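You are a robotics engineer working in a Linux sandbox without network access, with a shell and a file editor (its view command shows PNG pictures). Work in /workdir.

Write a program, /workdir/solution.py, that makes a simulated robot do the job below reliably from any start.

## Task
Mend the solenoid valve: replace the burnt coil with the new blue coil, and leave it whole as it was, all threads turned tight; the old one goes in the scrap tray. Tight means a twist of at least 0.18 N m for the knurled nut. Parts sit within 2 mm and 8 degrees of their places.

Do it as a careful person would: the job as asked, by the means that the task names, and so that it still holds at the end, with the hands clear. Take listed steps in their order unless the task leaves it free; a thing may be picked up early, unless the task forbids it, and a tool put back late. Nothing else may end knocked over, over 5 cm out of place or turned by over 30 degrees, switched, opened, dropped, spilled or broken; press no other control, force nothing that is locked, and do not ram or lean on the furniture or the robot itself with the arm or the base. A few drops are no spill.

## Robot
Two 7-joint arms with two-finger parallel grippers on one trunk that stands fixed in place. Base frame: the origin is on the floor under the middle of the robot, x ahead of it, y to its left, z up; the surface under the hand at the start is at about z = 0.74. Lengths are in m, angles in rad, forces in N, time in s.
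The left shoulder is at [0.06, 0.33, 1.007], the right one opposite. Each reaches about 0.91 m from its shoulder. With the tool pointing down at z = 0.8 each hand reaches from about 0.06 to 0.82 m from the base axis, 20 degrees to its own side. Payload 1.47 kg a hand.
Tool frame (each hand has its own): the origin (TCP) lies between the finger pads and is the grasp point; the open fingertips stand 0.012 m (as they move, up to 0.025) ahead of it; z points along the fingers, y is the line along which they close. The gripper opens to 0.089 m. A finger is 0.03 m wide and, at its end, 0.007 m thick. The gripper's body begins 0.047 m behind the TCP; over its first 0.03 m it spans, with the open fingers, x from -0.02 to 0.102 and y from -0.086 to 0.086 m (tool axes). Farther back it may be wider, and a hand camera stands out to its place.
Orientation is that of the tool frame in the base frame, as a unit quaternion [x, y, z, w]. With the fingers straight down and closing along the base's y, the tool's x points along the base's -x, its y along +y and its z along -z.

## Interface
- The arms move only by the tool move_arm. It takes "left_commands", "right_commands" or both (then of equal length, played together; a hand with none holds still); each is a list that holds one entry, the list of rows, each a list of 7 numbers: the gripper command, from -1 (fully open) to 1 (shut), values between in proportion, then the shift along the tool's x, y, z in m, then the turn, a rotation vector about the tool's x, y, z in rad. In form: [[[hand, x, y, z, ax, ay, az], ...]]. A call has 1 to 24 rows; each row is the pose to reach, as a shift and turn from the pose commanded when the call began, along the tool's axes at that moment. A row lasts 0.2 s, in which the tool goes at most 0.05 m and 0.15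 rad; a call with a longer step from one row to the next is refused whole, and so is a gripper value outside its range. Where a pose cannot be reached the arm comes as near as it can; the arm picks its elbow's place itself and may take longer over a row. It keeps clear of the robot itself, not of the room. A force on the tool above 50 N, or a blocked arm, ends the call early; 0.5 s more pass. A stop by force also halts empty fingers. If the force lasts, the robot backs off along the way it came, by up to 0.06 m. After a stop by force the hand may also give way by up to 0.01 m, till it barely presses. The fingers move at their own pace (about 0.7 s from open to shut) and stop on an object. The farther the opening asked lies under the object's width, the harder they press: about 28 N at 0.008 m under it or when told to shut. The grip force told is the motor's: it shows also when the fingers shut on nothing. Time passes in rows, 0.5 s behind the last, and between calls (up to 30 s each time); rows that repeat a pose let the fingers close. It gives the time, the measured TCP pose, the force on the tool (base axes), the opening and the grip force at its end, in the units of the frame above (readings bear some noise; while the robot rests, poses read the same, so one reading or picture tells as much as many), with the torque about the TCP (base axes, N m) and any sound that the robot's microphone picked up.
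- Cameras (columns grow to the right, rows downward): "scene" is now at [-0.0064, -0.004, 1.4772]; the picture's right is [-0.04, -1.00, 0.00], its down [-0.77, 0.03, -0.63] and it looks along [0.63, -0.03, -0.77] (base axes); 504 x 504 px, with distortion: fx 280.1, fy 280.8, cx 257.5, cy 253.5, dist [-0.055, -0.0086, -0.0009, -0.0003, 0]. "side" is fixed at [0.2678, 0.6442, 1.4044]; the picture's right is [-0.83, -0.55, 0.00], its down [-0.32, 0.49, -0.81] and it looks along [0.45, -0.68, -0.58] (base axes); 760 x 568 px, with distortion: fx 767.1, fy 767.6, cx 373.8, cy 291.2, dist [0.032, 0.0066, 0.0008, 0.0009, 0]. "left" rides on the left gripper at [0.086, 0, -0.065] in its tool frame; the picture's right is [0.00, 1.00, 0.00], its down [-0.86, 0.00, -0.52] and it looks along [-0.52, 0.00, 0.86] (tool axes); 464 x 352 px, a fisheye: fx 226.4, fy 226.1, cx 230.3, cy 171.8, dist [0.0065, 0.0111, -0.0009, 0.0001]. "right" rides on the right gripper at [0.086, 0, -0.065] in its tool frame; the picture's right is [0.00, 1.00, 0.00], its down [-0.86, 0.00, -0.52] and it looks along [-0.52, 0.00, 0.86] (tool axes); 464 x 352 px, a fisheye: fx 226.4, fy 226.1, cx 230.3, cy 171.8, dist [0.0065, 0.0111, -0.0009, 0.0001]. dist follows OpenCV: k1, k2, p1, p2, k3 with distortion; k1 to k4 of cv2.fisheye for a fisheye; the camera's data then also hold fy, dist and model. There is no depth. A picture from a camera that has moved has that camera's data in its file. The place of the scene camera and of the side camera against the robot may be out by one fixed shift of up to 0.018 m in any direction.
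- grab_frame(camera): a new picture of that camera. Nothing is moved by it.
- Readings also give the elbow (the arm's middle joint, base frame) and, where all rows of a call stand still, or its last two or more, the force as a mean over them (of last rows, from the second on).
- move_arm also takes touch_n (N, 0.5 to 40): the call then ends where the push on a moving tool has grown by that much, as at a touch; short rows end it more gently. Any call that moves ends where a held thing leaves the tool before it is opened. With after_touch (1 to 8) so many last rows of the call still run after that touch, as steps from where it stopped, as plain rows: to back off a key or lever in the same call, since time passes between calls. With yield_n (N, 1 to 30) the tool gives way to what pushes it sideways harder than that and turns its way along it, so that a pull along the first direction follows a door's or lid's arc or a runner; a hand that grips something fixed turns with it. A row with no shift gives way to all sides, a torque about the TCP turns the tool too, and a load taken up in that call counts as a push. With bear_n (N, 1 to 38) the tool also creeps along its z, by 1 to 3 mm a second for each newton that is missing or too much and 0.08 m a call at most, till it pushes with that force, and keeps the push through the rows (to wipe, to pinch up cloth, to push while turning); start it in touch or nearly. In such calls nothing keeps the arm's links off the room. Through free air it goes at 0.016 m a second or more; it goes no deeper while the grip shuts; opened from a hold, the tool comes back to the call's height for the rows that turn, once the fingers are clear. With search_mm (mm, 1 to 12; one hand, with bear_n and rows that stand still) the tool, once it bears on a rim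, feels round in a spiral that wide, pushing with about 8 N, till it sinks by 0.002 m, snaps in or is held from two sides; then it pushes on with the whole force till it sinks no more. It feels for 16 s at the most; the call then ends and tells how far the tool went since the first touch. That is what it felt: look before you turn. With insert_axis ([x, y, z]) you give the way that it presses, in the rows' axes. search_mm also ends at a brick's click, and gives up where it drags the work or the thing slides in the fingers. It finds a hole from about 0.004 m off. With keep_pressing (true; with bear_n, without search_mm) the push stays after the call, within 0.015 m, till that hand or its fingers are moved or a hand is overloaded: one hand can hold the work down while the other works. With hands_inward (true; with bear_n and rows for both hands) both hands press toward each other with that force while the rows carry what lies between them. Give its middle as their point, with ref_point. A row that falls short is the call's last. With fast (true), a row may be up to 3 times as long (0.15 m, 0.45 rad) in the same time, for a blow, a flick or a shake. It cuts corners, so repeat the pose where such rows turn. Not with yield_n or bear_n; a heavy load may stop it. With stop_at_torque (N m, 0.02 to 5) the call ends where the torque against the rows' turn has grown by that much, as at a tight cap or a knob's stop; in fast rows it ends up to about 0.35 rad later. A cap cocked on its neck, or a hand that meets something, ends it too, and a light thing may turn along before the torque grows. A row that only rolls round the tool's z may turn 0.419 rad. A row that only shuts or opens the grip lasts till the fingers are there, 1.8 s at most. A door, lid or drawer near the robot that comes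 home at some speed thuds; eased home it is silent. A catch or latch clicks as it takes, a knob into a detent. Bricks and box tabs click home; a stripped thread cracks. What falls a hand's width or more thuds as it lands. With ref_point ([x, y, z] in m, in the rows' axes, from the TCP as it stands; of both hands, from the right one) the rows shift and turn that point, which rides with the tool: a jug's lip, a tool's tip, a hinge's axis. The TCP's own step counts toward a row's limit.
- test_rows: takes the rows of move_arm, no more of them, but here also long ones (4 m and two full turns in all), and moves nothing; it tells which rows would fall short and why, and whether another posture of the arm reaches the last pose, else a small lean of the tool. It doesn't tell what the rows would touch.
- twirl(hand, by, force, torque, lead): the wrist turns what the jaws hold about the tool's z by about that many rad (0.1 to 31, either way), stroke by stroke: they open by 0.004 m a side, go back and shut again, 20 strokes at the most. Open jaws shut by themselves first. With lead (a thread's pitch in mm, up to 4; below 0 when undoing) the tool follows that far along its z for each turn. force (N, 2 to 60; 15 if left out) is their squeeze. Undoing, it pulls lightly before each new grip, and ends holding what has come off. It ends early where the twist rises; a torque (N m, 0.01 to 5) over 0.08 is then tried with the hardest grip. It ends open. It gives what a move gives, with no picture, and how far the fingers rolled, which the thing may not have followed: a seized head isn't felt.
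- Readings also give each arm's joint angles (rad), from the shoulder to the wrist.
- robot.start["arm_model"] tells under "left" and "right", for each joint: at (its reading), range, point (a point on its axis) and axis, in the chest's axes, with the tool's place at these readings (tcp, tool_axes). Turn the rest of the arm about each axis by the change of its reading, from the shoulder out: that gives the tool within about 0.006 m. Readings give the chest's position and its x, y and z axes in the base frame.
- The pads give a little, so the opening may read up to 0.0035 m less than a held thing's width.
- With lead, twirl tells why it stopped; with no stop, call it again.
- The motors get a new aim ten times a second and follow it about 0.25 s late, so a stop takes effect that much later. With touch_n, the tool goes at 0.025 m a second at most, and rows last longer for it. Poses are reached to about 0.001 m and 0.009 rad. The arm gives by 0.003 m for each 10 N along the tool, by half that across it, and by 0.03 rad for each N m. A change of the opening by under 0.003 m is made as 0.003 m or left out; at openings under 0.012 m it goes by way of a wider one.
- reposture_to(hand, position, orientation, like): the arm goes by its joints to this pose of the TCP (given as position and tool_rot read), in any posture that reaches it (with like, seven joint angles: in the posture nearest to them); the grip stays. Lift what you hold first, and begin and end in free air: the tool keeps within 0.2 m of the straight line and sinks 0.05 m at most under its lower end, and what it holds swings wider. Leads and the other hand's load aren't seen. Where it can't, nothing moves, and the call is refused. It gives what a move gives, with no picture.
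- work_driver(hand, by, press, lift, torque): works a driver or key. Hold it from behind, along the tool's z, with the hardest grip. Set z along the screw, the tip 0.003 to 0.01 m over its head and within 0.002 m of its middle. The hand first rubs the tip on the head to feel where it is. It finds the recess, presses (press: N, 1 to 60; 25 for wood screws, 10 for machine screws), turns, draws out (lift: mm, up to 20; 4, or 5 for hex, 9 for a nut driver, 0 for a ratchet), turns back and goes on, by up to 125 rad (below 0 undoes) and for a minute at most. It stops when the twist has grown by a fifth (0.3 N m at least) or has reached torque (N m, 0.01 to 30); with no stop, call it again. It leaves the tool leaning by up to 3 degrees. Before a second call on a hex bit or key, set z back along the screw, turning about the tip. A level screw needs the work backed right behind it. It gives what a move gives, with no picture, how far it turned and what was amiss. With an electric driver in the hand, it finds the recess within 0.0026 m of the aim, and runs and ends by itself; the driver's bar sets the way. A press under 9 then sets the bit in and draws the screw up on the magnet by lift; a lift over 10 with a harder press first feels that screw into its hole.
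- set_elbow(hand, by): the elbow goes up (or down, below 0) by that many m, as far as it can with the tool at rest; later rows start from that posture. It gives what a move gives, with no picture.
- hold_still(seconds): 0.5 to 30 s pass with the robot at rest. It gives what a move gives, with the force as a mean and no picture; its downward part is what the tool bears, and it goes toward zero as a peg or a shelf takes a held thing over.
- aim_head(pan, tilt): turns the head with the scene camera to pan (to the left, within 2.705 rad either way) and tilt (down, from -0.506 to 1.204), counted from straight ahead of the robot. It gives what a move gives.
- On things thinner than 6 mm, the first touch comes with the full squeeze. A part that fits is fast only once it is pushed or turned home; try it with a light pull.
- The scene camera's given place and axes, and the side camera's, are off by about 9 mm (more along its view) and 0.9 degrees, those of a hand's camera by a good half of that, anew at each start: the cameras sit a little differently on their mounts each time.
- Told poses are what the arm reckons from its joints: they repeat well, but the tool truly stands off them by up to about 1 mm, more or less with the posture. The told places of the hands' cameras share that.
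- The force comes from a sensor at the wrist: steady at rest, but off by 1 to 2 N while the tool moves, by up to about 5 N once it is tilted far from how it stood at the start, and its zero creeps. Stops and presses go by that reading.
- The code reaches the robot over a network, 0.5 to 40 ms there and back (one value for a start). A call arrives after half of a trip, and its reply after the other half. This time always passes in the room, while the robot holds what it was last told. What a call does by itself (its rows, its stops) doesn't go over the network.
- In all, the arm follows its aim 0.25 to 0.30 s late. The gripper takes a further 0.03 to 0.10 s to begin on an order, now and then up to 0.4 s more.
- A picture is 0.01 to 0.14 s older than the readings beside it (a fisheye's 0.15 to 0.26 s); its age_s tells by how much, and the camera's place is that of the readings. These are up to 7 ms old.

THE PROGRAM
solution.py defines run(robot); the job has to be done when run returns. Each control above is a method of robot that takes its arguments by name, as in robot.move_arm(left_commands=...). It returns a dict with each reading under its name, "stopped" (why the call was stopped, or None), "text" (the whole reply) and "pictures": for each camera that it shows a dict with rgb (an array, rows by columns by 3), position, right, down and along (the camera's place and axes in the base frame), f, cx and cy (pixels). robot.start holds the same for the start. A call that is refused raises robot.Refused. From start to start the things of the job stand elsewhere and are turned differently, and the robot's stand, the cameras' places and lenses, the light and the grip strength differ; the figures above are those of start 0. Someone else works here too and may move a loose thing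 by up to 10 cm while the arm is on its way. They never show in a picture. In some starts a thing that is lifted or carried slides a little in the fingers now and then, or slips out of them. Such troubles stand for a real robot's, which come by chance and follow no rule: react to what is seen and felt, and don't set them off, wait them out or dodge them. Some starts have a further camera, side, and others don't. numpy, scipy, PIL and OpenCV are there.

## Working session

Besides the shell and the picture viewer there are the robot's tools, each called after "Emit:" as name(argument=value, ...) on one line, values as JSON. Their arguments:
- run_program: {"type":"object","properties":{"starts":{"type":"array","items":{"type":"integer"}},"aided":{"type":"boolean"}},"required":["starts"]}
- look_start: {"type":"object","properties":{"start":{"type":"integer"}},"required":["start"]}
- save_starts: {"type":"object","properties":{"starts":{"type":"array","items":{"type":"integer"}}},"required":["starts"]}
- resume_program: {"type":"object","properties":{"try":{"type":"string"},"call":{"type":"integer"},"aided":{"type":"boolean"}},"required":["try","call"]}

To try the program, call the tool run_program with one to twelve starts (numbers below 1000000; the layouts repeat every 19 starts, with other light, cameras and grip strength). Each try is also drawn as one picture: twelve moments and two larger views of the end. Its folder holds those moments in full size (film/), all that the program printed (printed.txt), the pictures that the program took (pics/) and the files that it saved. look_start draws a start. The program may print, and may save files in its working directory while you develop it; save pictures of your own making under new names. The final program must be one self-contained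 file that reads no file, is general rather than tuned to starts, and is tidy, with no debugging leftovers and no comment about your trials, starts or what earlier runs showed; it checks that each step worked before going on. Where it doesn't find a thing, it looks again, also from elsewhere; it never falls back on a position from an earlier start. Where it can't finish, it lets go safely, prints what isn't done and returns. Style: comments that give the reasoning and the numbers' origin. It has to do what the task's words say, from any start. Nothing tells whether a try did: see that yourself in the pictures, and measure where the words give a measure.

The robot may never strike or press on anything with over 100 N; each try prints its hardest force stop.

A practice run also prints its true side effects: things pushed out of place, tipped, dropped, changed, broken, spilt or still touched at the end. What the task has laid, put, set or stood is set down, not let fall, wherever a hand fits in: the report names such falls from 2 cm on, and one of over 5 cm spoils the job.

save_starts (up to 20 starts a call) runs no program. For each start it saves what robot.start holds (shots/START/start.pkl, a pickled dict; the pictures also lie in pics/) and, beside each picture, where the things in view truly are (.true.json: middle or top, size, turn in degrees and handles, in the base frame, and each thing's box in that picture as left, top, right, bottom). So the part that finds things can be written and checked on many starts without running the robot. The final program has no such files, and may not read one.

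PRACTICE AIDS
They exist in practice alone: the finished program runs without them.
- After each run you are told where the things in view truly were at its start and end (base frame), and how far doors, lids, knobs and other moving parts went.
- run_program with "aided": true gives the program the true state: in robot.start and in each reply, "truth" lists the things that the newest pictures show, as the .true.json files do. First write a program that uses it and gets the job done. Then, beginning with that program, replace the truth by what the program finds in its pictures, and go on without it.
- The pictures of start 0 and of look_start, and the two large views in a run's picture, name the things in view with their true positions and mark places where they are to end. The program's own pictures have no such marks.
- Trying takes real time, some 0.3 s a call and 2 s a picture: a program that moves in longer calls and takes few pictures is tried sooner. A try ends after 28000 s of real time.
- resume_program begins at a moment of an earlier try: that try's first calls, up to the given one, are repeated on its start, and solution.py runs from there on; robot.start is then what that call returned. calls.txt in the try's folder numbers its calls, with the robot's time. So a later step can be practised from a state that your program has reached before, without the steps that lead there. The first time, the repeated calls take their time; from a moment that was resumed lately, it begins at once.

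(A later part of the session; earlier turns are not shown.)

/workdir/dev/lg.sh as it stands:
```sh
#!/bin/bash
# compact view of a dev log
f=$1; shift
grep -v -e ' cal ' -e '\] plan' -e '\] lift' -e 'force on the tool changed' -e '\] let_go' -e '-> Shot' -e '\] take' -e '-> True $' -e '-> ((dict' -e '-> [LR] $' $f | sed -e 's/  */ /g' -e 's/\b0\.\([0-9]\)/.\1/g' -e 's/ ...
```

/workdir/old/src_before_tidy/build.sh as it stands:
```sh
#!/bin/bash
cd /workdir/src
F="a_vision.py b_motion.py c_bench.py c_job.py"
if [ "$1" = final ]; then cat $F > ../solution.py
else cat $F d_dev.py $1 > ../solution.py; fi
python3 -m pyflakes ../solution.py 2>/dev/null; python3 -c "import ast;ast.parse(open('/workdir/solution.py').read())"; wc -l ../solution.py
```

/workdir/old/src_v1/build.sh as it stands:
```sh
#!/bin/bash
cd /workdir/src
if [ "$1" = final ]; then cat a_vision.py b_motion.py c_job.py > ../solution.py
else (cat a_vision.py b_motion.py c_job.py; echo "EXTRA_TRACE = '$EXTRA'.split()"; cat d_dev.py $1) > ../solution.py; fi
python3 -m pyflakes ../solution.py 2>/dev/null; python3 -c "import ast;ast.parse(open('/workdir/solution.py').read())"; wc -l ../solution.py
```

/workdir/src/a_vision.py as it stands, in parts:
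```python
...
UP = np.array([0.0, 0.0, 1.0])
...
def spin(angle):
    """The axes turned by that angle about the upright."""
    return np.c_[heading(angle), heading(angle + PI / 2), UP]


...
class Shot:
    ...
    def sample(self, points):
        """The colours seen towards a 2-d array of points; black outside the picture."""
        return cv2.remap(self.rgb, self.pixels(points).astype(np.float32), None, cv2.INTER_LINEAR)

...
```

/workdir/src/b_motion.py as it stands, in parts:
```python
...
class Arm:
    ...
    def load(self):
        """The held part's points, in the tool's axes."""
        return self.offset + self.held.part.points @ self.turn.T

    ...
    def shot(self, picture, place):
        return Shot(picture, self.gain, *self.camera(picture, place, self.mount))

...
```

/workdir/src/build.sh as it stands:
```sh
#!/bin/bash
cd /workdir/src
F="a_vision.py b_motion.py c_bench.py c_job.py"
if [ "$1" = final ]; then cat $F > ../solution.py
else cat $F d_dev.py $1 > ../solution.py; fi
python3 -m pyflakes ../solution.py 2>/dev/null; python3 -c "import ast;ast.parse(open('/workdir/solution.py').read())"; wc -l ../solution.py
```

Emit:
run_program(starts=[2022,2023,2024,2025], aided=true)

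```text
start 2022: the program ran to its end; ended at 833 s after 590 calls; force stops 0; side effects: valve bridge on the floor; picture: runs/040_start2022/film.png
truly, at the start (base frame, m): grey coil middle [0.62, 0.101, 0.801], turned -90.0 degrees; blue coil middle [0.47, -0.091, 0.761], turned -86.0 degrees; clamp bridge middle [0.627, 0.065, 0.838], turned -90.0 degrees; knurled nut middle [0.627, 0.101, 0.84], turned -90.0 degrees; knurled nut middle [0.627, 0.029, 0.84], turned -90.0 degrees; burnt coil middle [0.62, 0.029, 0.801], turned -90.0 degrees; scrap tray inside top [0.638, -0.23, 0.744], turned -67.0 degrees; scrap tray middle [0.638, -0.23, 0.755], turned -67.0 degrees
truly, at the end (base frame, m): grey coil middle [0.62, 0.101, 0.801], turned -90.0 degrees; blue coil middle [0.47, -0.091, 0.761], turned -86.0 degrees; seal ring middle [0.627, 0.101, 0.824], turned -90.0 degrees; seal ring middle [0.627, 0.029, 0.824], turned -90.0 degrees; clamp bridge middle [0.272, -0.126, 0.011], turned -28.0 degrees; knurled nut middle [0.471, 0.07, 0.748], turned -95.0 degrees; knurled nut middle [0.47, 0.14, 0.748], turned -88.0 degrees; burnt coil middle [0.62, 0.029, 0.801], turned -90.0 degrees; scrap tray inside top [0.638, -0.23, 0.744], turned -67.0 degrees; ribbed parts board middle [0.627, 0.295, 0.75], turned -90.0 degrees; scrap tray middle [0.638, -0.23, 0.755], turned -67.0 degrees
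Trying again: the left arm did not get where it was sent.
Trying again: the left arm did not get where it was sent.
Trying again: the bridge was dropped for practice at a tilt of 117.
Stopped, because the bridge was not found. Not done: spoil; take off the seal ring; put the burnt coil in the scrap tray; fit the new coil; fit the seal ring; fit the bridge; screw on the first nut; screw on the second nut; tighten the first nut; tighten the second nut.

start 2023: the program ran to its end; ended at 1339 s after 934 calls; force stops 0; side effects: none; picture: runs/040_start2023/film.png
truly, at the start (base frame, m): grey coil middle [0.62, 0.201, 0.801], turned -90.0 degrees; blue coil middle [0.504, 0.099, 0.761], turned -88.0 degrees; clamp bridge middle [0.627, 0.165, 0.838], turned -90.0 degrees; knurled nut middle [0.627, 0.201, 0.84], turned -90.0 degrees; knurled nut middle [0.627, 0.129, 0.84], turned -90.0 degrees; burnt coil middle [0.62, 0.129, 0.801], turned -90.0 degrees; scrap tray inside top [0.627, -0.179, 0.744], turned -83.0 degrees; ribbed parts board middle [0.627, 0.395, 0.75], turned -90.0 degrees
truly, at the end (base frame, m): grey coil middle [0.62, 0.201, 0.801], turned -90.0 degrees; blue coil middle [0.62, 0.129, 0.801], turned -90.0 degrees; clamp bridge middle [0.627, 0.165, 0.838], turned 90.0 degrees; knurled nut middle [0.627, 0.201, 0.84], turned -49.0 degrees; knurled nut middle [0.627, 0.129, 0.84], turned -24.0 degrees; burnt coil middle [0.624, -0.18, 0.765], turned -113.0 degrees; scrap tray inside top [0.627, -0.179, 0.744], turned -83.0 degrees; ribbed parts board middle [0.627, 0.395, 0.75], turned -90.0 degrees; scrap tray middle [0.627, -0.179, 0.755], turned -83.0 degrees
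Trying again: the bridge was dropped for practice at a tilt of 102.
The valve is mended.

start 2024: the program ran to its end; ended at 1728 s after 1243 calls; force stops 0; side effects: none; picture: runs/040_start2024/film.png
truly, at the start (base frame, m): grey coil middle [0.57, 0.151, 0.801], turned -90.0 degrees; blue coil middle [0.643, 0.084, 0.761], turned -20.0 degrees; clamp bridge middle [0.577, 0.115, 0.838], turned -90.0 degrees; knurled nut middle [0.577, 0.151, 0.84], turned -90.0 degrees; knurled nut middle [0.577, 0.079, 0.84], turned -90.0 degrees; burnt coil middle [0.57, 0.079, 0.801], turned -90.0 degrees; scrap tray inside top [0.606, -0.179, 0.744], turned 144.0 degrees; ribbed parts board middle [0.577, 0.345, 0.75], turned -90.0 degrees; scrap tray middle [0.606, -0.179, 0.755], turned 144.0 degrees
truly, at the end (base frame, m): grey coil middle [0.57, 0.151, 0.801], turned -90.0 degrees; blue coil middle [0.57, 0.079, 0.801], turned -91.0 degrees; clamp bridge middle [0.578, 0.115, 0.838], turned 90.0 degrees; knurled nut middle [0.577, 0.151, 0.84], turned -106.0 degrees; knurled nut middle [0.577, 0.079, 0.84], turned -14.0 degrees; burnt coil middle [0.603, -0.177, 0.765], turned -120.0 degrees; scrap tray inside top [0.606, -0.179, 0.744], turned 144.0 degrees; ribbed parts board middle [0.577, 0.345, 0.75], turned -90.0 degrees; scrap tray middle [0.606, -0.179, 0.755], turned 144.0 degrees
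Trying again: the nut slipped out of the fingers.
Trying again: the left arm did not get where it was sent.
Trying again: the left arm did not get where it was sent.
Trying again: the left arm did not get where it was sent.
Trying again: the left arm did not get where it was sent.
Trying again: the bridge was dropped for practice at a tilt of 113.
Trying again: the bridge slipped out of the fingers.
Trying again: the bridge was missed by the fingers.
The valve is mended.

start 2025: the program ran to its end; ended at 1544 s after 1100 calls; force stops 0; side effects: none; picture: runs/040_start2025/film.png
truly, at the start (base frame, m): grey coil middle [0.67, 0.151, 0.801], turned -90.0 degrees; blue coil middle [0.523, 0.003, 0.761], turned 133.0 degrees; clamp bridge middle [0.677, 0.115, 0.838], turned -90.0 degrees; knurled nut middle [0.677, 0.151, 0.84], turned -90.0 degrees; knurled nut middle [0.677, 0.079, 0.84], turned -90.0 degrees; burnt coil middle [0.67, 0.079, 0.801], turned -90.0 degrees; scrap tray inside top [0.572, -0.163, 0.744], turned -55.0 degrees; scrap tray middle [0.572, -0.163, 0.755], turned -55.0 degrees; stubby screwdriver middle [0.081, 0.756, 0.794], turned -6.0 degrees; screwdriver holder middle [0.077, 0.754, 0.76], turned 0.0 degrees
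truly, at the end (base frame, m): grey coil middle [0.67, 0.151, 0.801], turned -90.0 degrees; blue coil middle [0.67, 0.079, 0.801], turned -90.0 degrees; clamp bridge middle [0.677, 0.115, 0.838], turned 90.0 degrees; knurled nut middle [0.677, 0.151, 0.84], turned 34.0 degrees; knurled nut middle [0.677, 0.079, 0.84], turned -28.0 degrees; burnt coil middle [0.568, -0.161, 0.765], turned -119.0 degrees; scrap tray inside top [0.572, -0.163, 0.744], turned -55.0 degrees; scrap tray middle [0.572, -0.163, 0.755], turned -55.0 degrees; ribbed parts board middle [0.677, 0.345, 0.75], turned -90.0 degrees
Trying again: the left arm did not get where it was sent.
Trying again: the left arm did not get where it was sent.
Trying again: the left arm did not get where it was sent.
Trying again: the left arm did not get where it was sent.
Trying again: the bridge was dropped for practice at a tilt of 115.
The valve is mended.
```

```bash
cd /workdir; for s in 2022 2023 2024 2025; do echo == $s; W=150 dev/lg.sh runs/040_start$s/dev.txt | grep -v "^m " | awk '/STEP 6/{f=1} /STEP 7/{f=0} f' | grep -e FOUND -e '!!' -e STOP -e 'set_down.* 1\.[0-9]*$' -e 'set_down.*-\.[0-9]*$' | sed -e 's/pose red.*FOUND/FOUND/' ; done; cat > /tmp/br.py <<'EOF'
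import pickle,sys,cv2,numpy as np
sys.path.insert(0,'/workdir/src'); sys.path.insert(0,'/workdir/dev')
from a_vision import *; from ov import shot
out=[]
for d in ('040_start2023','040_start2025'):
    E=[e for e in pickle.load(open(f'/workdir/runs/{d}/shots.pkl','rb')) if e['colour']=='red' and e['result'] and 'locate' in e['by']]
    for e in (E[0],E[-1]):
        sh=shot(e); foot,yaw=e['result']; i,j=np.mgrid[-90:90,-210:210]*0.00033
        out.append(np.clip(sh.sample(foot+0.005*UP+np.dstack([j,i,0*i])@spin(yaw).T)*1.4,0,255).astype(np.uint8))
cv2.imwrite('/tmp/s1.png',np.vstack([np.hstack(out[:2]),np.hstack(out[2:])])[...,::-1])
EOF
python3 /tmp/br.py
```

```text
== 2022
STOP 366 stopped in row 7 (left hand): the arm was blocked; the commanded pose is now the measured one [.3475, .0875, .9025]
FOUND bridge [.4313 .2501 .7366] yaw 153 lean 0 ERR [ .3 .1 -2.9
STOP 432 stopped in row 6 (left hand): the arm was blocked; the commanded pose is now the measured one [.3523, .0915, .9037]
FOUND bridge [.4291 .2495 .7369] yaw 168 lean 0 ERR [-.9 -.5 -2.
!! Stuck the bridge was not found
== 2023
FOUND bridge [.3888 .1058 .7603] yaw 159 lean 180 no truth
[410 t572] set_down R [ .45 -.01 .7399] 2.2579 1.5708
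FOUND bridge [ .4476 -.006 .7375] yaw 128 lean 0 ERR [-.4 1. 
== 2024
STOP 400 stopped in row 7 (left hand): the arm was blocked (hand on something outside); the commanded pose is now the m [.418, .0567, .9079]
FOUND bridge [.3556 .0767 .738 ] yaw 126 lean 0 ERR [ .6 -.3 -1.
STOP 459 stopped in row 6 (left hand): the arm was blocked (hand on something outside); the commanded pose is now the m [.4167, .0546, .9068]
FOUND bridge [.3612 .0801 .7373] yaw 126 lean 0 ERR [ .2 .1 -2.2
STOP 518 stopped in row 5 (left hand): the arm was blocked; the commanded pose is now the measured one [.4195, .0592, .9018]
FOUND bridge [.3604 .0801 .738 ] yaw 126 lean 0 ERR [ .4 .1 -1.5
STOP 577 stopped in row 5 (left hand): the arm was blocked (hand on something outside); the commanded pose is now the m [.4188, .0576, .9044]
FOUND bridge [.3585 .079 .7385] yaw 126 lean 0 ERR [-.5 1. -1. ] 
FOUND bridge [.4748 .1315 .7369] yaw 150 lean 0 ERR [ .8 .5 -2.6]
== 2025
STOP 370 stopped in row 5 (left hand): the arm was blocked (hand on something outside); the commanded pose is now the m [.427, .0854, .9067]
FOUND bridge [.4259 .086 .7386] yaw 133 lean 0 ERR [ .9 -0. -.9] 
STOP 428 stopped in row 5 (left hand): the arm was blocked (hand on something outside); the commanded pose is now the m [.434, .0912, .9066]
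FOUND bridge [.4302 .0927 .7391] yaw 147 lean 0 ERR [ .2 -.3 -.4
STOP 486 stopped in row 6 (left hand): the arm was blocked; the commanded pose is now the measured one [.4311, .0907, .9034]
FOUND bridge [.4302 .0911 .7392] yaw 146 lean 0 ERR [ 1.2 .1 -.3
STOP 544 stopped in row 5 (left hand): the arm was blocked; the commanded pose is now the measured one [.4337, .0919, .9049]
FOUND bridge [.4294 .092 .739 ] yaw 147 lean 0 ERR [ .4 0. -.5] dy
FOUND bridge [.3931 .0208 .7385] yaw 143 lean 0 ERR [ 1.1 -.2 -1
```

View /tmp/s1.png

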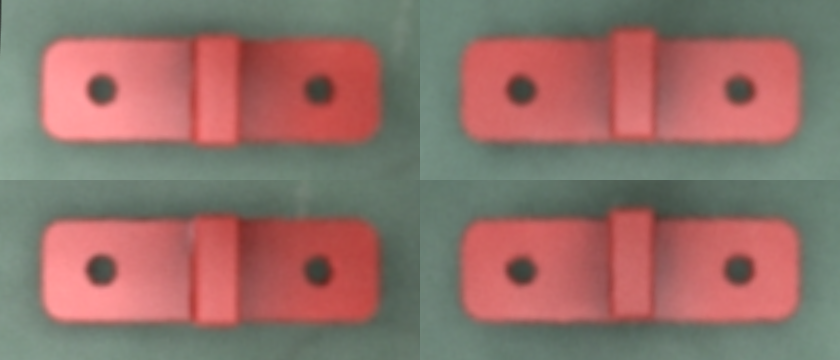

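```bash
cd /workdir; grep -h "SEAT bridge" runs/03[2-6]_start*/dev.txt | sed 's/.*dyaw \(\S*\) .*/\1/' | sort | uniq -c | tr '\n' ';'; src/build.sh final; python3 dev/lint.py | grep -v "self$"; grep -n -i -e "debug" -e "trial" -e "practice" -e "open(" -e pickle -e truth solution.py; md5sum solution.py
```

```text
      6 -180;      2 179;      8 180;1614 ../solution.py
long []
7950f3fdddf92fbba8833e060d735a14  solution.py
```

Emit:
run_program(starts=[3000,3001,3002,3003,3004,3005,3006,3007,3008,3009])

```text
start 3000: the program ran to its end; ended at 1169 s after 823 calls; force stops 0; side effects: none; picture: runs/041_start3000/film.png
truly, at the start (base frame, m): grey coil middle [0.57, 0.151, 0.801], turned -90.0 degrees; blue coil middle [0.639, 0.017, 0.761], turned -108.0 degrees; clamp bridge middle [0.577, 0.115, 0.838], turned -90.0 degrees; knurled nut middle [0.577, 0.151, 0.84], turned -90.0 degrees; knurled nut middle [0.577, 0.079, 0.84], turned -90.0 degrees; burnt coil middle [0.57, 0.079, 0.801], turned -90.0 degrees; scrap tray inside top [0.468, -0.073, 0.744], turned -119.0 degrees; ribbed parts board middle [0.577, 0.345, 0.75], turned -90.0 degrees; scrap tray middle [0.468, -0.073, 0.755], turned -119.0 degrees
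truly, at the end (base frame, m): grey coil middle [0.57, 0.151, 0.801], turned -90.0 degrees; blue coil middle [0.571, 0.079, 0.801], turned -88.0 degrees; clamp bridge middle [0.578, 0.116, 0.838], turned -90.0 degrees; knurled nut middle [0.577, 0.151, 0.84], turned -47.0 degrees; knurled nut middle [0.577, 0.079, 0.84], turned -17.0 degrees; burnt coil middle [0.473, -0.074, 0.765], turned -105.0 degrees; scrap tray inside top [0.468, -0.073, 0.744], turned -119.0 degrees; ribbed parts board middle [0.577, 0.345, 0.75], turned -90.0 degrees; scrap tray middle [0.468, -0.073, 0.755], turned -119.0 degrees
Trying again: the seal ring slipped out of the fingers.
The valve is mended.

start 3001: the program ran to its end; ended at 1266 s after 870 calls; force stops 0; side effects: none; picture: runs/041_start3001/film.png
truly, at the start (base frame, m): grey coil middle [0.62, 0.101, 0.801], turned -90.0 degrees; blue coil middle [0.713, 0.046, 0.761], turned -30.0 degrees; clamp bridge middle [0.627, 0.065, 0.838], turned -90.0 degrees; knurled nut middle [0.627, 0.101, 0.84], turned -90.0 degrees; knurled nut middle [0.627, 0.029, 0.84], turned -90.0 degrees; burnt coil middle [0.62, 0.029, 0.801], turned -90.0 degrees; scrap tray inside top [0.475, -0.105, 0.744], turned -57.0 degrees; scrap tray middle [0.475, -0.105, 0.755], turned -57.0 degrees
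truly, at the end (base frame, m): grey coil middle [0.62, 0.101, 0.801], turned -90.0 degrees; blue coil middle [0.62, 0.03, 0.801], turned -90.0 degrees; clamp bridge middle [0.627, 0.066, 0.838], turned -90.0 degrees; knurled nut middle [0.627, 0.101, 0.84], turned -38.0 degrees; knurled nut middle [0.627, 0.029, 0.84], turned -15.0 degrees; burnt coil middle [0.473, -0.103, 0.765], turned -105.0 degrees; scrap tray inside top [0.475, -0.105, 0.744], turned -57.0 degrees; ribbed parts board middle [0.627, 0.295, 0.75], turned -90.0 degrees; scrap tray middle [0.475, -0.105, 0.755], turned -57.0 degrees
Trying again: the new coil is no longer where it was seen.
The valve is mended.

start 3002: the program ran to its end; ended at 1377 s after 977 calls; force stops 0; side effects: none; picture: runs/041_start3002/film.png
truly, at the start (base frame, m): grey coil middle [0.62, 0.151, 0.801], turned -90.0 degrees; blue coil middle [0.716, 0.081, 0.761], turned 28.0 degrees; clamp bridge middle [0.627, 0.115, 0.838], turned -90.0 degrees; knurled nut middle [0.627, 0.151, 0.84], turned -90.0 degrees; knurled nut middle [0.627, 0.079, 0.84], turned -90.0 degrees; burnt coil middle [0.62, 0.079, 0.801], turned -90.0 degrees; scrap tray inside top [0.61, -0.075, 0.744], turned -111.0 degrees; scrap tray middle [0.61, -0.075, 0.755], turned -111.0 degrees; ribbed parts board middle [0.627, 0.345, 0.75], turned -90.0 degrees
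truly, at the end (base frame, m): grey coil middle [0.62, 0.151, 0.801], turned -90.0 degrees; blue coil middle [0.62, 0.079, 0.801], turned -89.0 degrees; clamp bridge middle [0.627, 0.115, 0.838], turned -89.0 degrees; knurled nut middle [0.627, 0.151, 0.84], turned -37.0 degrees; knurled nut middle [0.627, 0.079, 0.84], turned 53.0 degrees; burnt coil middle [0.606, -0.073, 0.765], turned -90.0 degrees; scrap tray inside top [0.61, -0.075, 0.744], turned -111.0 degrees; ribbed parts board middle [0.627, 0.345, 0.75], turned -90.0 degrees; scrap tray middle [0.61, -0.075, 0.755], turned -111.0 degrees
Trying again: the seal ring does not sit right.
Trying again: the nut slipped out of the fingers.
The valve is mended.

start 3003: the program ran to its end; ended at 1236 s after 869 calls; force stops 0; side effects: none; picture: runs/041_start3003/film.png
truly, at the start (base frame, m): grey coil middle [0.62, 0.201, 0.801], turned -90.0 degrees; blue coil middle [0.687, 0.003, 0.761], turned -109.0 degrees; clamp bridge middle [0.627, 0.165, 0.838], turned -90.0 degrees; knurled nut middle [0.627, 0.201, 0.84], turned -90.0 degrees; knurled nut middle [0.627, 0.129, 0.84], turned -90.0 degrees; burnt coil middle [0.62, 0.129, 0.801], turned -90.0 degrees; scrap tray inside top [0.561, -0.16, 0.744], turned -83.0 degrees; scrap tray middle [0.561, -0.16, 0.755], turned -83.0 degrees; ribbed parts board middle [0.627, 0.395, 0.75], turned -90.0 degrees
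truly, at the end (base frame, m): grey coil middle [0.62, 0.201, 0.801], turned -90.0 degrees; blue coil middle [0.62, 0.129, 0.801], turned -89.0 degrees; clamp bridge middle [0.627, 0.165, 0.838], turned -90.0 degrees; knurled nut middle [0.627, 0.201, 0.84], turned -48.0 degrees; knurled nut middle [0.627, 0.129, 0.84], turned 46.0 degrees; burnt coil middle [0.56, -0.152, 0.765], turned -120.0 degrees; scrap tray inside top [0.561, -0.16, 0.744], turned -83.0 degrees; ribbed parts board middle [0.627, 0.395, 0.75], turned -90.0 degrees; scrap tray middle [0.561, -0.16, 0.755], turned -83.0 degrees
Trying again: the new coil could not be reached by the fingers.
The valve is mended.

start 3004: the program ran to its end; ended at 1236 s after 867 calls; force stops 0; side effects: none; picture: runs/041_start3004/film.png
truly, at the start (base frame, m): grey coil middle [0.67, 0.051, 0.801], turned -90.0 degrees; blue coil middle [0.701, -0.168, 0.761], turned 50.0 degrees; clamp bridge middle [0.677, 0.015, 0.838], turned -90.0 degrees; knurled nut middle [0.677, 0.051, 0.84], turned -90.0 degrees; knurled nut middle [0.677, -0.021, 0.84], turned -90.0 degrees; burnt coil middle [0.67, -0.021, 0.801], turned -90.0 degrees; scrap tray inside top [0.568, -0.242, 0.744], turned -89.0 degrees; scrap tray middle [0.568, -0.242, 0.755], turned -89.0 degrees; ribbed parts board middle [0.677, 0.245, 0.75], turned -90.0 degrees
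truly, at the end (base frame, m): grey coil middle [0.67, 0.051, 0.801], turned -90.0 degrees; blue coil middle [0.67, -0.021, 0.801], turned -90.0 degrees; clamp bridge middle [0.676, 0.016, 0.838], turned -90.0 degrees; knurled nut middle [0.677, 0.051, 0.84], turned -29.0 degrees; knurled nut middle [0.677, -0.021, 0.84], turned -91.0 degrees; burnt coil middle [0.564, -0.24, 0.765], turned -105.0 degrees; scrap tray inside top [0.568, -0.242, 0.744], turned -89.0 degrees; scrap tray middle [0.568, -0.242, 0.755], turned -89.0 degrees; ribbed parts board middle [0.677, 0.245, 0.75], turned -90.0 degrees
Trying again: the nut does not come free.
The valve is mended.

start 3005: the program ran to its end; ended at 1148 s after 824 calls; force stops 0; side effects: none; picture: runs/041_start3005/film.png
truly, at the start (base frame, m): grey coil middle [0.57, 0.101, 0.801], turned -90.0 degrees; blue coil middle [0.447, 0.031, 0.761], turned 175.0 degrees; clamp bridge middle [0.577, 0.065, 0.838], turned -90.0 degrees; knurled nut middle [0.577, 0.101, 0.84], turned -90.0 degrees; knurled nut middle [0.577, 0.029, 0.84], turned -90.0 degrees; burnt coil middle [0.57, 0.029, 0.801], turned -90.0 degrees; scrap tray inside top [0.581, -0.215, 0.744], turned -97.0 degrees; scrap tray middle [0.581, -0.215, 0.755], turned -97.0 degrees; ribbed parts board middle [0.577, 0.295, 0.75], turned -90.0 degrees
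truly, at the end (base frame, m): grey coil middle [0.57, 0.101, 0.801], turned -90.0 degrees; blue coil middle [0.571, 0.03, 0.801], turned -90.0 degrees; clamp bridge middle [0.577, 0.065, 0.838], turned -90.0 degrees; knurled nut middle [0.577, 0.101, 0.84], turned -52.0 degrees; knurled nut middle [0.577, 0.029, 0.84], turned 62.0 degrees; burnt coil middle [0.576, -0.215, 0.765], turned -104.0 degrees; scrap tray inside top [0.581, -0.215, 0.744], turned -97.0 degrees; ribbed parts board middle [0.577, 0.295, 0.75], turned -90.0 degrees; scrap tray middle [0.581, -0.215, 0.755], turned -97.0 degrees
The valve is mended.

start 3006: the program ran to its end; ended at 1150 s after 829 calls; force stops 0; side effects: none; picture: runs/041_start3006/film.png
truly, at the start (base frame, m): grey coil middle [0.62, 0.201, 0.801], turned -90.0 degrees; blue coil middle [0.728, 0.176, 0.761], turned 154.0 degrees; clamp bridge middle [0.627, 0.165, 0.838], turned -90.0 degrees; knurled nut middle [0.627, 0.201, 0.84], turned -90.0 degrees; knurled nut middle [0.627, 0.129, 0.84], turned -90.0 degrees; burnt coil middle [0.62, 0.129, 0.801], turned -90.0 degrees; scrap tray inside top [0.547, -0.047, 0.744], turned -64.0 degrees; ribbed parts board middle [0.627, 0.395, 0.75], turned -90.0 degrees; scrap tray middle [0.547, -0.047, 0.755], turned -64.0 degrees
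truly, at the end (base frame, m): grey coil middle [0.62, 0.201, 0.801], turned -90.0 degrees; blue coil middle [0.62, 0.129, 0.801], turned -90.0 degrees; clamp bridge middle [0.627, 0.166, 0.838], turned -90.0 degrees; knurled nut middle [0.627, 0.201, 0.84], turned -65.0 degrees; knurled nut middle [0.627, 0.129, 0.84], turned 56.0 degrees; burnt coil middle [0.538, -0.052, 0.765], turned -120.0 degrees; scrap tray inside top [0.547, -0.047, 0.744], turned -64.0 degrees; ribbed parts board middle [0.627, 0.395, 0.75], turned -90.0 degrees; scrap tray middle [0.547, -0.047, 0.755], turned -64.0 degrees
The valve is mended.

start 3007: the program ran to its end; ended at 1145 s after 796 calls; force stops 0; side effects: none; picture: runs/041_start3007/film.png
truly, at the start (base frame, m): grey coil middle [0.62, 0.201, 0.801], turned -90.0 degrees; blue coil middle [0.595, -0.007, 0.761], turned -45.0 degrees; clamp bridge middle [0.627, 0.165, 0.838], turned -90.0 degrees; knurled nut middle [0.627, 0.201, 0.84], turned -90.0 degrees; knurled nut middle [0.627, 0.129, 0.84], turned -90.0 degrees; burnt coil middle [0.62, 0.129, 0.801], turned -90.0 degrees; scrap tray inside top [0.429, -0.004, 0.744], turned 30.0 degrees; scrap tray middle [0.429, -0.004, 0.755], turned 30.0 degrees
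truly, at the end (base frame, m): grey coil middle [0.62, 0.201, 0.801], turned -90.0 degrees; blue coil middle [0.62, 0.13, 0.801], turned -89.0 degrees; clamp bridge middle [0.627, 0.165, 0.838], turned -90.0 degrees; knurled nut middle [0.627, 0.201, 0.84], turned -49.0 degrees; knurled nut middle [0.627, 0.129, 0.84], turned -33.0 degrees; burnt coil middle [0.424, 0.0, 0.765], turned -120.0 degrees; scrap tray inside top [0.429, -0.004, 0.744], turned 30.0 degrees; ribbed parts board middle [0.627, 0.395, 0.75], turned -90.0 degrees
The valve is mended.

start 3008: the program ran to its end; ended at 1265 s after 878 calls; force stops 0; side effects: none; picture: runs/041_start3008/film.png
truly, at the start (base frame, m): grey coil middle [0.67, 0.251, 0.801], turned -90.0 degrees; blue coil middle [0.765, 0.158, 0.761], turned 64.0 degrees; clamp bridge middle [0.677, 0.215, 0.838], turned -90.0 degrees; knurled nut middle [0.677, 0.251, 0.84], turned -90.0 degrees; knurled nut middle [0.677, 0.179, 0.84], turned -90.0 degrees; burnt coil middle [0.67, 0.179, 0.801], turned -90.0 degrees; scrap tray inside top [0.619, -0.003, 0.744], turned -88.0 degrees; scrap tray middle [0.619, -0.003, 0.755], turned -88.0 degrees; ribbed parts board middle [0.677, 0.445, 0.75], turned -90.0 degrees
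truly, at the end (base frame, m): grey coil middle [0.67, 0.251, 0.801], turned -90.0 degrees; blue coil middle [0.67, 0.179, 0.801], turned -92.0 degrees; clamp bridge middle [0.678, 0.215, 0.838], turned -90.0 degrees; knurled nut middle [0.677, 0.251, 0.84], turned -50.0 degrees; knurled nut middle [0.677, 0.179, 0.84], turned 52.0 degrees; burnt coil middle [0.608, -0.012, 0.765], turned -105.0 degrees; scrap tray inside top [0.619, -0.003, 0.744], turned -88.0 degrees; ribbed parts board middle [0.677, 0.445, 0.75], turned -90.0 degrees
Trying again: the new coil has turned in the fingers.
The valve is mended.

start 3009: the program ran to its end; ended at 1376 s after 982 calls; force stops 0; side effects: none; picture: runs/041_start3009/film.png
truly, at the start (base frame, m): grey coil middle [0.57, 0.201, 0.801], turned -90.0 degrees; blue coil middle [0.492, 0.072, 0.761], turned 110.0 degrees; clamp bridge middle [0.577, 0.165, 0.838], turned -90.0 degrees; knurled nut middle [0.577, 0.201, 0.84], turned -90.0 degrees; knurled nut middle [0.577, 0.129, 0.84], turned -90.0 degrees; burnt coil middle [0.57, 0.129, 0.801], turned -90.0 degrees; scrap tray inside top [0.527, -0.166, 0.744], turned -86.0 degrees; ribbed parts board middle [0.577, 0.395, 0.75], turned -90.0 degrees; scrap tray middle [0.527, -0.166, 0.755], turned -86.0 degrees
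truly, at the end (base frame, m): grey coil middle [0.57, 0.201, 0.801], turned -90.0 degrees; blue coil middle [0.57, 0.128, 0.801], turned -90.0 degrees; clamp bridge middle [0.577, 0.166, 0.838], turned -91.0 degrees; knurled nut middle [0.577, 0.201, 0.84], turned 29.0 degrees; knurled nut middle [0.577, 0.129, 0.84], turned -33.0 degrees; burnt coil middle [0.526, -0.163, 0.765], turned -120.0 degrees; scrap tray inside top [0.527, -0.166, 0.744], turned -86.0 degrees; ribbed parts board middle [0.577, 0.395, 0.75], turned -90.0 degrees; scrap tray middle [0.527, -0.166, 0.755], turned -86.0 degrees; valve leaflet middle [0.791, 0.276, 0.873], turned -90.0 degrees
Trying again: the nut slipped out of the fingers.
Trying again: the nut slipped out of the fingers.
Trying again: the bridge slipped out of the fingers.
The valve is mended.
```

```bash
cd /workdir; ls runs/041_start3004 | head; ls runs/041_start3004/pics | wc -l; sed -n '200,203p' runs/041_start3004/calls.txt | cut -c1-400; cat runs/041_start3004/printed.txt; cp solution.py old/final_041.py; src/build.sh
```

```text
calls.txt
film
film.png
pics
printed.txt
solution.py
130
200 269.3 s move_arm
201 270.7 s move_arm
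202 271.8 s move_arm
203 273.8 s move_arm
Trying again: the nut does not come free.
The valve is mended.
1777 ../solution.py
```

Emit:
run_program(starts=[3002,3003,3004,3008], aided=true)

```text
start 3002: the program ran to its end; ended at 1326 s after 937 calls; force stops 0; side effects: none; picture: runs/042_start3002/film.png
truly, at the start (base frame, m): grey coil middle [0.62, 0.151, 0.801], turned -90.0 degrees; blue coil middle [0.716, 0.081, 0.761], turned 28.0 degrees; clamp bridge middle [0.627, 0.115, 0.838], turned -90.0 degrees; knurled nut middle [0.627, 0.151, 0.84], turned -90.0 degrees; knurled nut middle [0.627, 0.079, 0.84], turned -90.0 degrees; burnt coil middle [0.62, 0.079, 0.801], turned -90.0 degrees; scrap tray inside top [0.61, -0.075, 0.744], turned -111.0 degrees; scrap tray middle [0.61, -0.075, 0.755], turned -111.0 degrees; ribbed parts board middle [0.627, 0.345, 0.75], turned -90.0 degrees
truly, at the end (base frame, m): grey coil middle [0.62, 0.151, 0.801], turned -90.0 degrees; blue coil middle [0.621, 0.079, 0.801], turned -91.0 degrees; clamp bridge middle [0.626, 0.116, 0.838], turned -90.0 degrees; knurled nut middle [0.627, 0.151, 0.84], turned -168.0 degrees; knurled nut middle [0.627, 0.079, 0.84], turned -3.0 degrees; burnt coil middle [0.607, -0.074, 0.765], turned -90.0 degrees; scrap tray inside top [0.61, -0.075, 0.744], turned -111.0 degrees; ribbed parts board middle [0.627, 0.345, 0.75], turned -90.0 degrees; scrap tray middle [0.61, -0.075, 0.755], turned -111.0 degrees
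Trying again: the nut slipped out of the fingers.
The valve is mended.

start 3003: the program ran to its end; ended at 1257 s after 895 calls; force stops 0; side effects: none; picture: runs/042_start3003/film.png
truly, at the start (base frame, m): grey coil middle [0.62, 0.201, 0.801], turned -90.0 degrees; blue coil middle [0.687, 0.003, 0.761], turned -109.0 degrees; clamp bridge middle [0.627, 0.165, 0.838], turned -90.0 degrees; knurled nut middle [0.627, 0.201, 0.84], turned -90.0 degrees; knurled nut middle [0.627, 0.129, 0.84], turned -90.0 degrees; burnt coil middle [0.62, 0.129, 0.801], turned -90.0 degrees; scrap tray inside top [0.561, -0.16, 0.744], turned -83.0 degrees; scrap tray middle [0.561, -0.16, 0.755], turned -83.0 degrees; ribbed parts board middle [0.627, 0.395, 0.75], turned -90.0 degrees
truly, at the end (base frame, m): grey coil middle [0.62, 0.201, 0.801], turned -90.0 degrees; blue coil middle [0.62, 0.129, 0.801], turned -88.0 degrees; clamp bridge middle [0.627, 0.165, 0.838], turned -90.0 degrees; knurled nut middle [0.627, 0.201, 0.84], turned -44.0 degrees; knurled nut middle [0.627, 0.129, 0.84], turned 76.0 degrees; burnt coil middle [0.558, -0.152, 0.765], turned -120.0 degrees; scrap tray inside top [0.561, -0.16, 0.744], turned -83.0 degrees; ribbed parts board middle [0.627, 0.395, 0.75], turned -90.0 degrees; scrap tray middle [0.561, -0.16, 0.755], turned -83.0 degrees
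Trying again: the nut slipped out of the fingers.
The valve is mended.

start 3004: the program ran to its end; ended at 1193 s after 834 calls; force stops 0; side effects: none; picture: runs/042_start3004/film.png
truly, at the start (base frame, m): grey coil middle [0.67, 0.051, 0.801], turned -90.0 degrees; blue coil middle [0.701, -0.168, 0.761], turned 50.0 degrees; clamp bridge middle [0.677, 0.015, 0.838], turned -90.0 degrees; knurled nut middle [0.677, 0.051, 0.84], turned -90.0 degrees; knurled nut middle [0.677, -0.021, 0.84], turned -90.0 degrees; burnt coil middle [0.67, -0.021, 0.801], turned -90.0 degrees; scrap tray inside top [0.568, -0.242, 0.744], turned -89.0 degrees; scrap tray middle [0.568, -0.242, 0.755], turned -89.0 degrees; ribbed parts board middle [0.677, 0.245, 0.75], turned -90.0 degrees
truly, at the end (base frame, m): grey coil middle [0.67, 0.051, 0.801], turned -90.0 degrees; blue coil middle [0.67, -0.021, 0.801], turned -90.0 degrees; clamp bridge middle [0.677, 0.015, 0.838], turned -90.0 degrees; knurled nut middle [0.677, 0.051, 0.84], turned -25.0 degrees; knurled nut middle [0.677, -0.021, 0.84], turned -87.0 degrees; burnt coil middle [0.56, -0.238, 0.765], turned -105.0 degrees; scrap tray inside top [0.568, -0.242, 0.744], turned -89.0 degrees; scrap tray middle [0.568, -0.242, 0.755], turned -89.0 degrees; ribbed parts board middle [0.677, 0.245, 0.75], turned -90.0 degrees
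The valve is mended.

start 3008: the program ran to its end; ended at 1332 s after 946 calls; force stops 0; side effects: none; picture: runs/042_start3008/film.png
truly, at the start (base frame, m): grey coil middle [0.67, 0.251, 0.801], turned -90.0 degrees; blue coil middle [0.765, 0.158, 0.761], turned 64.0 degrees; clamp bridge middle [0.677, 0.215, 0.838], turned -90.0 degrees; knurled nut middle [0.677, 0.251, 0.84], turned -90.0 degrees; knurled nut middle [0.677, 0.179, 0.84], turned -90.0 degrees; burnt coil middle [0.67, 0.179, 0.801], turned -90.0 degrees; scrap tray inside top [0.619, -0.003, 0.744], turned -88.0 degrees; scrap tray middle [0.619, -0.003, 0.755], turned -88.0 degrees; ribbed parts board middle [0.677, 0.445, 0.75], turned -90.0 degrees
truly, at the end (base frame, m): grey coil middle [0.67, 0.251, 0.801], turned -90.0 degrees; blue coil middle [0.671, 0.179, 0.801], turned -91.0 degrees; clamp bridge middle [0.678, 0.215, 0.838], turned -90.0 degrees; knurled nut middle [0.677, 0.251, 0.84], turned -50.0 degrees; knurled nut middle [0.677, 0.179, 0.84], turned -26.0 degrees; burnt coil middle [0.608, -0.012, 0.765], turned -104.0 degrees; scrap tray inside top [0.619, -0.003, 0.744], turned -88.0 degrees; ribbed parts board middle [0.677, 0.445, 0.75], turned -90.0 degrees
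Trying again: the new coil slipped out of the fingers.
Trying again: the bridge slipped out of the fingers.
The valve is mended.
```

```bash
cd /workdir; ls runs/041_start3004/pics | head -4; cat > dev/seq.py <<'EOF'
import sys,glob,json,os,numpy as np
d=sys.argv[1]; lo,hi=(map(int,sys.argv[2:4]) if len(sys.argv)>2 else (64,9999))
out=[]
for f in sorted(glob.glob(d+'/pics/*.json')):
    n,cam=os.path.basename(f)[:-5].split('_')[:2]; j=json.load(open(f))
    if lo<=int(n)<=hi: out.append(f"{int(n)}{cam[0]}({j['position'][0]:.2f},{j['position'][1]:.2f},{j['position'][2]:.2f})")
print(' '.join(out))
EOF
for s in 3002 3003 3004 3008; do echo $s; python3 dev/seq.py runs/041_start$s 0 9999 | cut -c400-; done
```

```text
000_left.json
000_left.png
000_right.json
000_right.png
3002
77r(0.54,0.15,0.96) 81s(-0.00,-0.00,1.48) 82s(-0.00,-0.00,1.48) 86l(0.71,0.05,0.97) 90l(0.63,-0.01,0.96) 1014l(0.63,0.07,0.96) 236l(0.63,0.07,0.96) 423l(0.60,-0.10,1.03) 427l(0.71,0.06,0.97) 431l(0.78,0.03,0.89) 442l(0.78,0.03,0.85) 446l(0.55,0.05,0.97) 472l(0.54,0.05,0.93) 476l(0.45,0.05,0.97) 480l(0.43,-0.01,0.86) 492l(0.43,-0.01,0.83) 496l(0.58,0.01,0.95) 503l(0.58,0.00,0.93) 511r(0.60,-0.05,1.02) 516l(0.54,0.02,1.02) 519l(0.67,-0.02,1.03) 522l(0.73,0.11,1.03) 525l(0.61,0.18,1.03) 528l(0.61,0.18,0.99) 532l(0.73,0.11,0.99) 535l(0.67,-0.02,0.99) 538l(0.54,0.03,0.99) 540l(0.54,0.03,0.99) 543l(0.45,0.28,0.96) 547l(0.55,0.32,0.87) 561l(0.55,0.33,0.84) 565l(0.71,0.11,0.95) 573l(0.71,0.12,0.96) 576l(0.47,0.15,0.97) 580l(0.45,0.10,0.87) 592l(0.45,0.10,0.83) 602r(0.60,-0.05,1.03) 607l(0.44,0.08,1.02) 610l(0.58,0.05,1.03) 613l(0.63,0.18,1.03) 616l(0.51,0.25,1.03) 619l(0.41,0.29,0.92) 623l(0.54,0.22,0.92) 626l(0.49,0.09,0.92) 629l(0.35,0.13,0.92) 653r(0.34,0.02,1.03) 656r(0.46,0.10,1.03) 659r(0.55,-0.01,1.03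) 662r(0.45,-0.11,1.03) 667l(0.35,-0.03,0.92) 670l(0.46,-0.10,0.92) 673l(0.56,0.00,0.92) 677l(0.46,0.11,0.92) 700l(0.35,-0.03,1.03) 703l(0.47,-0.10,1.03) 706l(0.56,0.00,1.03) 709l(0.46,0.11,1.03) 714r(0.35,0.03,0.92) 717r(0.47,0.11,0.92) 720r(0.56,-0.00,0.92) 723r(0.46,-0.11,0.92) 729l(0.44,-0.02,0.97) 733l(0.39,-0.06,0.87) 745l(0.39,-0.06,0.83) 749l(0.68,0.01,0.95) 762l(0.63,-0.01,0.97) 858l(0.42,0.10,0.97) 862l(0.39,0.05,0.87) 876l(0.39,0.05,0.83) 880l(0.68,0.09,0.95) 892l(0.63,0.07,0.96) 989l(0.63,-0.01,0.96)
3003
) 78r(0.52,0.18,0.96) 82s(-0.00,-0.01,1.48) 83s(-0.00,-0.01,1.48) 87l(0.67,-0.02,0.96) 92l(0.63,0.04,0.96) 238l(0.63,0.11,0.96) 425l(0.55,-0.18,1.02) 430r(0.69,0.03,0.97) 437l(0.61,-0.05,0.87) 450r(0.56,-0.13,1.02) 453r(0.58,0.04,1.03) 457r(0.69,0.08,1.02) 460r(0.75,-0.05,1.02) 463r(0.66,-0.12,1.02) 466r(0.68,-0.11,0.93) 469r(0.77,-0.04,0.93) 472r(0.71,0.09,0.93) 475r(0.60,0.05,0.93) 478r(0.69,0.03,0.96) 483r(0.61,0.05,0.88) 493r(0.61,0.05,0.82) 503l(0.48,-0.03,0.96) 508l(0.41,-0.03,0.89) 521l(0.40,-0.03,0.85) 525l(0.58,0.06,0.97) 534l(0.58,0.06,0.92) 538l(0.49,0.32,0.96) 542l(0.50,0.25,0.85) 555l(0.50,0.25,0.83) 559l(0.60,0.04,0.95) 571l(0.60,0.04,0.92) 574l(0.41,0.07,0.96) 578l(0.50,0.08,0.87) 591l(0.50,0.08,0.84) 595l(0.71,0.16,0.95) 606l(0.71,0.16,0.95) 609l(0.46,0.18,0.96) 613l(0.44,0.13,0.86) 626l(0.44,0.12,0.83) 630l(0.68,0.06,0.95) 646l(0.63,0.04,0.96) 740l(0.45,0.25,0.97) 744l(0.46,0.19,0.86) 758l(0.46,0.19,0.83) 762l(0.68,0.13,0.95) 777l(0.63,0.11,0.96) 877l(0.63,0.04,0.96) 903l(0.63,0.11,0.96)
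3004
1.02) 75r(0.61,0.07,0.96) 79s(0.01,-0.00,1.50) 80s(0.01,-0.00,1.50) 84r(0.68,-0.14,0.96) 88r(0.68,0.06,0.96) 173r(0.55,-0.22,1.02) 177r(0.58,0.03,1.02) 180r(0.69,0.07,1.02) 183r(0.76,-0.06,1.02) 187r(0.66,-0.13,1.02) 190r(0.66,-0.13,1.01) 193r(0.76,-0.06,1.01) 197r(0.70,0.07,1.01) 200r(0.58,0.03,1.01) 202r(0.58,0.03,1.01) 206r(0.68,0.07,0.96) 287l(0.68,-0.03,0.96) 475r(0.56,-0.22,1.02) 478r(0.69,-0.14,0.96) 483r(0.72,-0.25,0.89) 496r(0.72,-0.25,0.85) 502r(0.60,0.03,0.97) 512r(0.61,0.03,0.92) 515r(0.51,0.02,0.96) 519r(0.49,0.08,0.85) 531r(0.49,0.08,0.83) 535r(0.64,0.05,0.94) 546r(0.63,0.05,0.92) 551l(0.42,0.12,0.96) 556l(0.52,0.15,0.87) 569l(0.52,0.15,0.84) 573l(0.76,0.02,0.95) 583l(0.76,0.01,0.95) 589r(0.52,-0.04,0.96) 593r(0.49,0.00,0.87) 606r(0.49,0.00,0.83) 610r(0.62,0.05,0.95) 624r(0.68,0.06,0.96) 719l(0.52,0.06,0.96) 723l(0.49,0.01,0.86) 737l(0.49,0.01,0.83) 741l(0.73,-0.02,0.94) 756l(0.68,-0.04,0.96) 855r(0.68,0.06,0.96) 894l(0.68,-0.03,0.96)
3008
7r(0.51,0.18,0.96) 81s(-0.01,0.01,1.48) 82s(-0.01,0.01,1.48) 85l(0.75,0.13,0.96) 90l(0.68,0.09,0.96) 239l(0.68,0.17,0.96) 429l(0.60,-0.03,1.02) 432l(0.76,0.14,0.96) 437l(0.79,0.10,0.90) 450l(0.79,0.10,0.85) 461l(0.44,-0.02,0.96) 465l(0.47,-0.08,0.89) 478l(0.47,-0.08,0.85) 489r(0.61,0.02,1.02) 494l(0.35,0.06,1.02) 497l(0.48,0.00,1.02) 500l(0.55,0.12,1.02) 504l(0.44,0.21,1.02) 507l(0.44,0.21,0.93) 510l(0.55,0.12,0.93) 513l(0.48,-0.00,0.93) 516l(0.35,0.06,0.93) 519l(0.43,0.09,0.96) 523l(0.45,0.02,0.89) 537l(0.45,0.02,0.85) 541l(0.60,0.14,0.97) 552l(0.60,0.14,0.92) 555l(0.52,0.30,0.96) 559l(0.54,0.23,0.85) 572l(0.54,0.24,0.83) 576l(0.65,0.10,0.94) 586l(0.66,0.10,0.93) 589l(0.44,0.32,0.96) 594l(0.53,0.37,0.87) 606l(0.53,0.37,0.84) 610l(0.76,0.22,0.95) 620l(0.76,0.22,0.95) 623l(0.51,0.22,0.96) 628l(0.49,0.17,0.86) 638l(0.49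,0.17,0.83) 642l(0.73,0.11,0.95) 654l(0.68,0.10,0.96) 752l(0.47,0.16,0.96) 756l(0.45,0.11,0.86) 769l(0.45,0.11,0.83) 773l(0.73,0.19,0.95) 789l(0.68,0.17,0.96) 886l(0.68,0.09,0.96) 910l(0.68,0.17,0.96)
```

```bash
cd /workdir; cat > dev/ps.py <<'EOF'
import sys,glob,cv2,numpy as np
T=[]
for a in sys.argv[2:]:
    d,*ns=a.split(':')
    for n in ns:
        f=[f for f in glob.glob(f'/workdir/runs/{d}/pics/*.png') if int(f.split('/')[-1].split('_')[0])==int(n)][0]
        im=cv2.imread(f)[60:330,70:400].copy(); cv2.putText(im,f'{d[-4:]}:{n}',(4,16),0,.55,(0,255,255),1); T.append(im)
c=int(sys.argv[1])
while len(T)%c: T.append(T[0]*0)
cv2.imwrite('/tmp/s1.png',np.vstack([np.hstack(T[i:i+c]) for i in range(0,len(T),c)]))
EOF
python3 dev/ps.py 4 041_start3002:496:503:528:540 041_start3003:430:437:466:478 041_start3004:88:190:202:206 041_start3008:461:465:478:519
```

```text
(no output)
```

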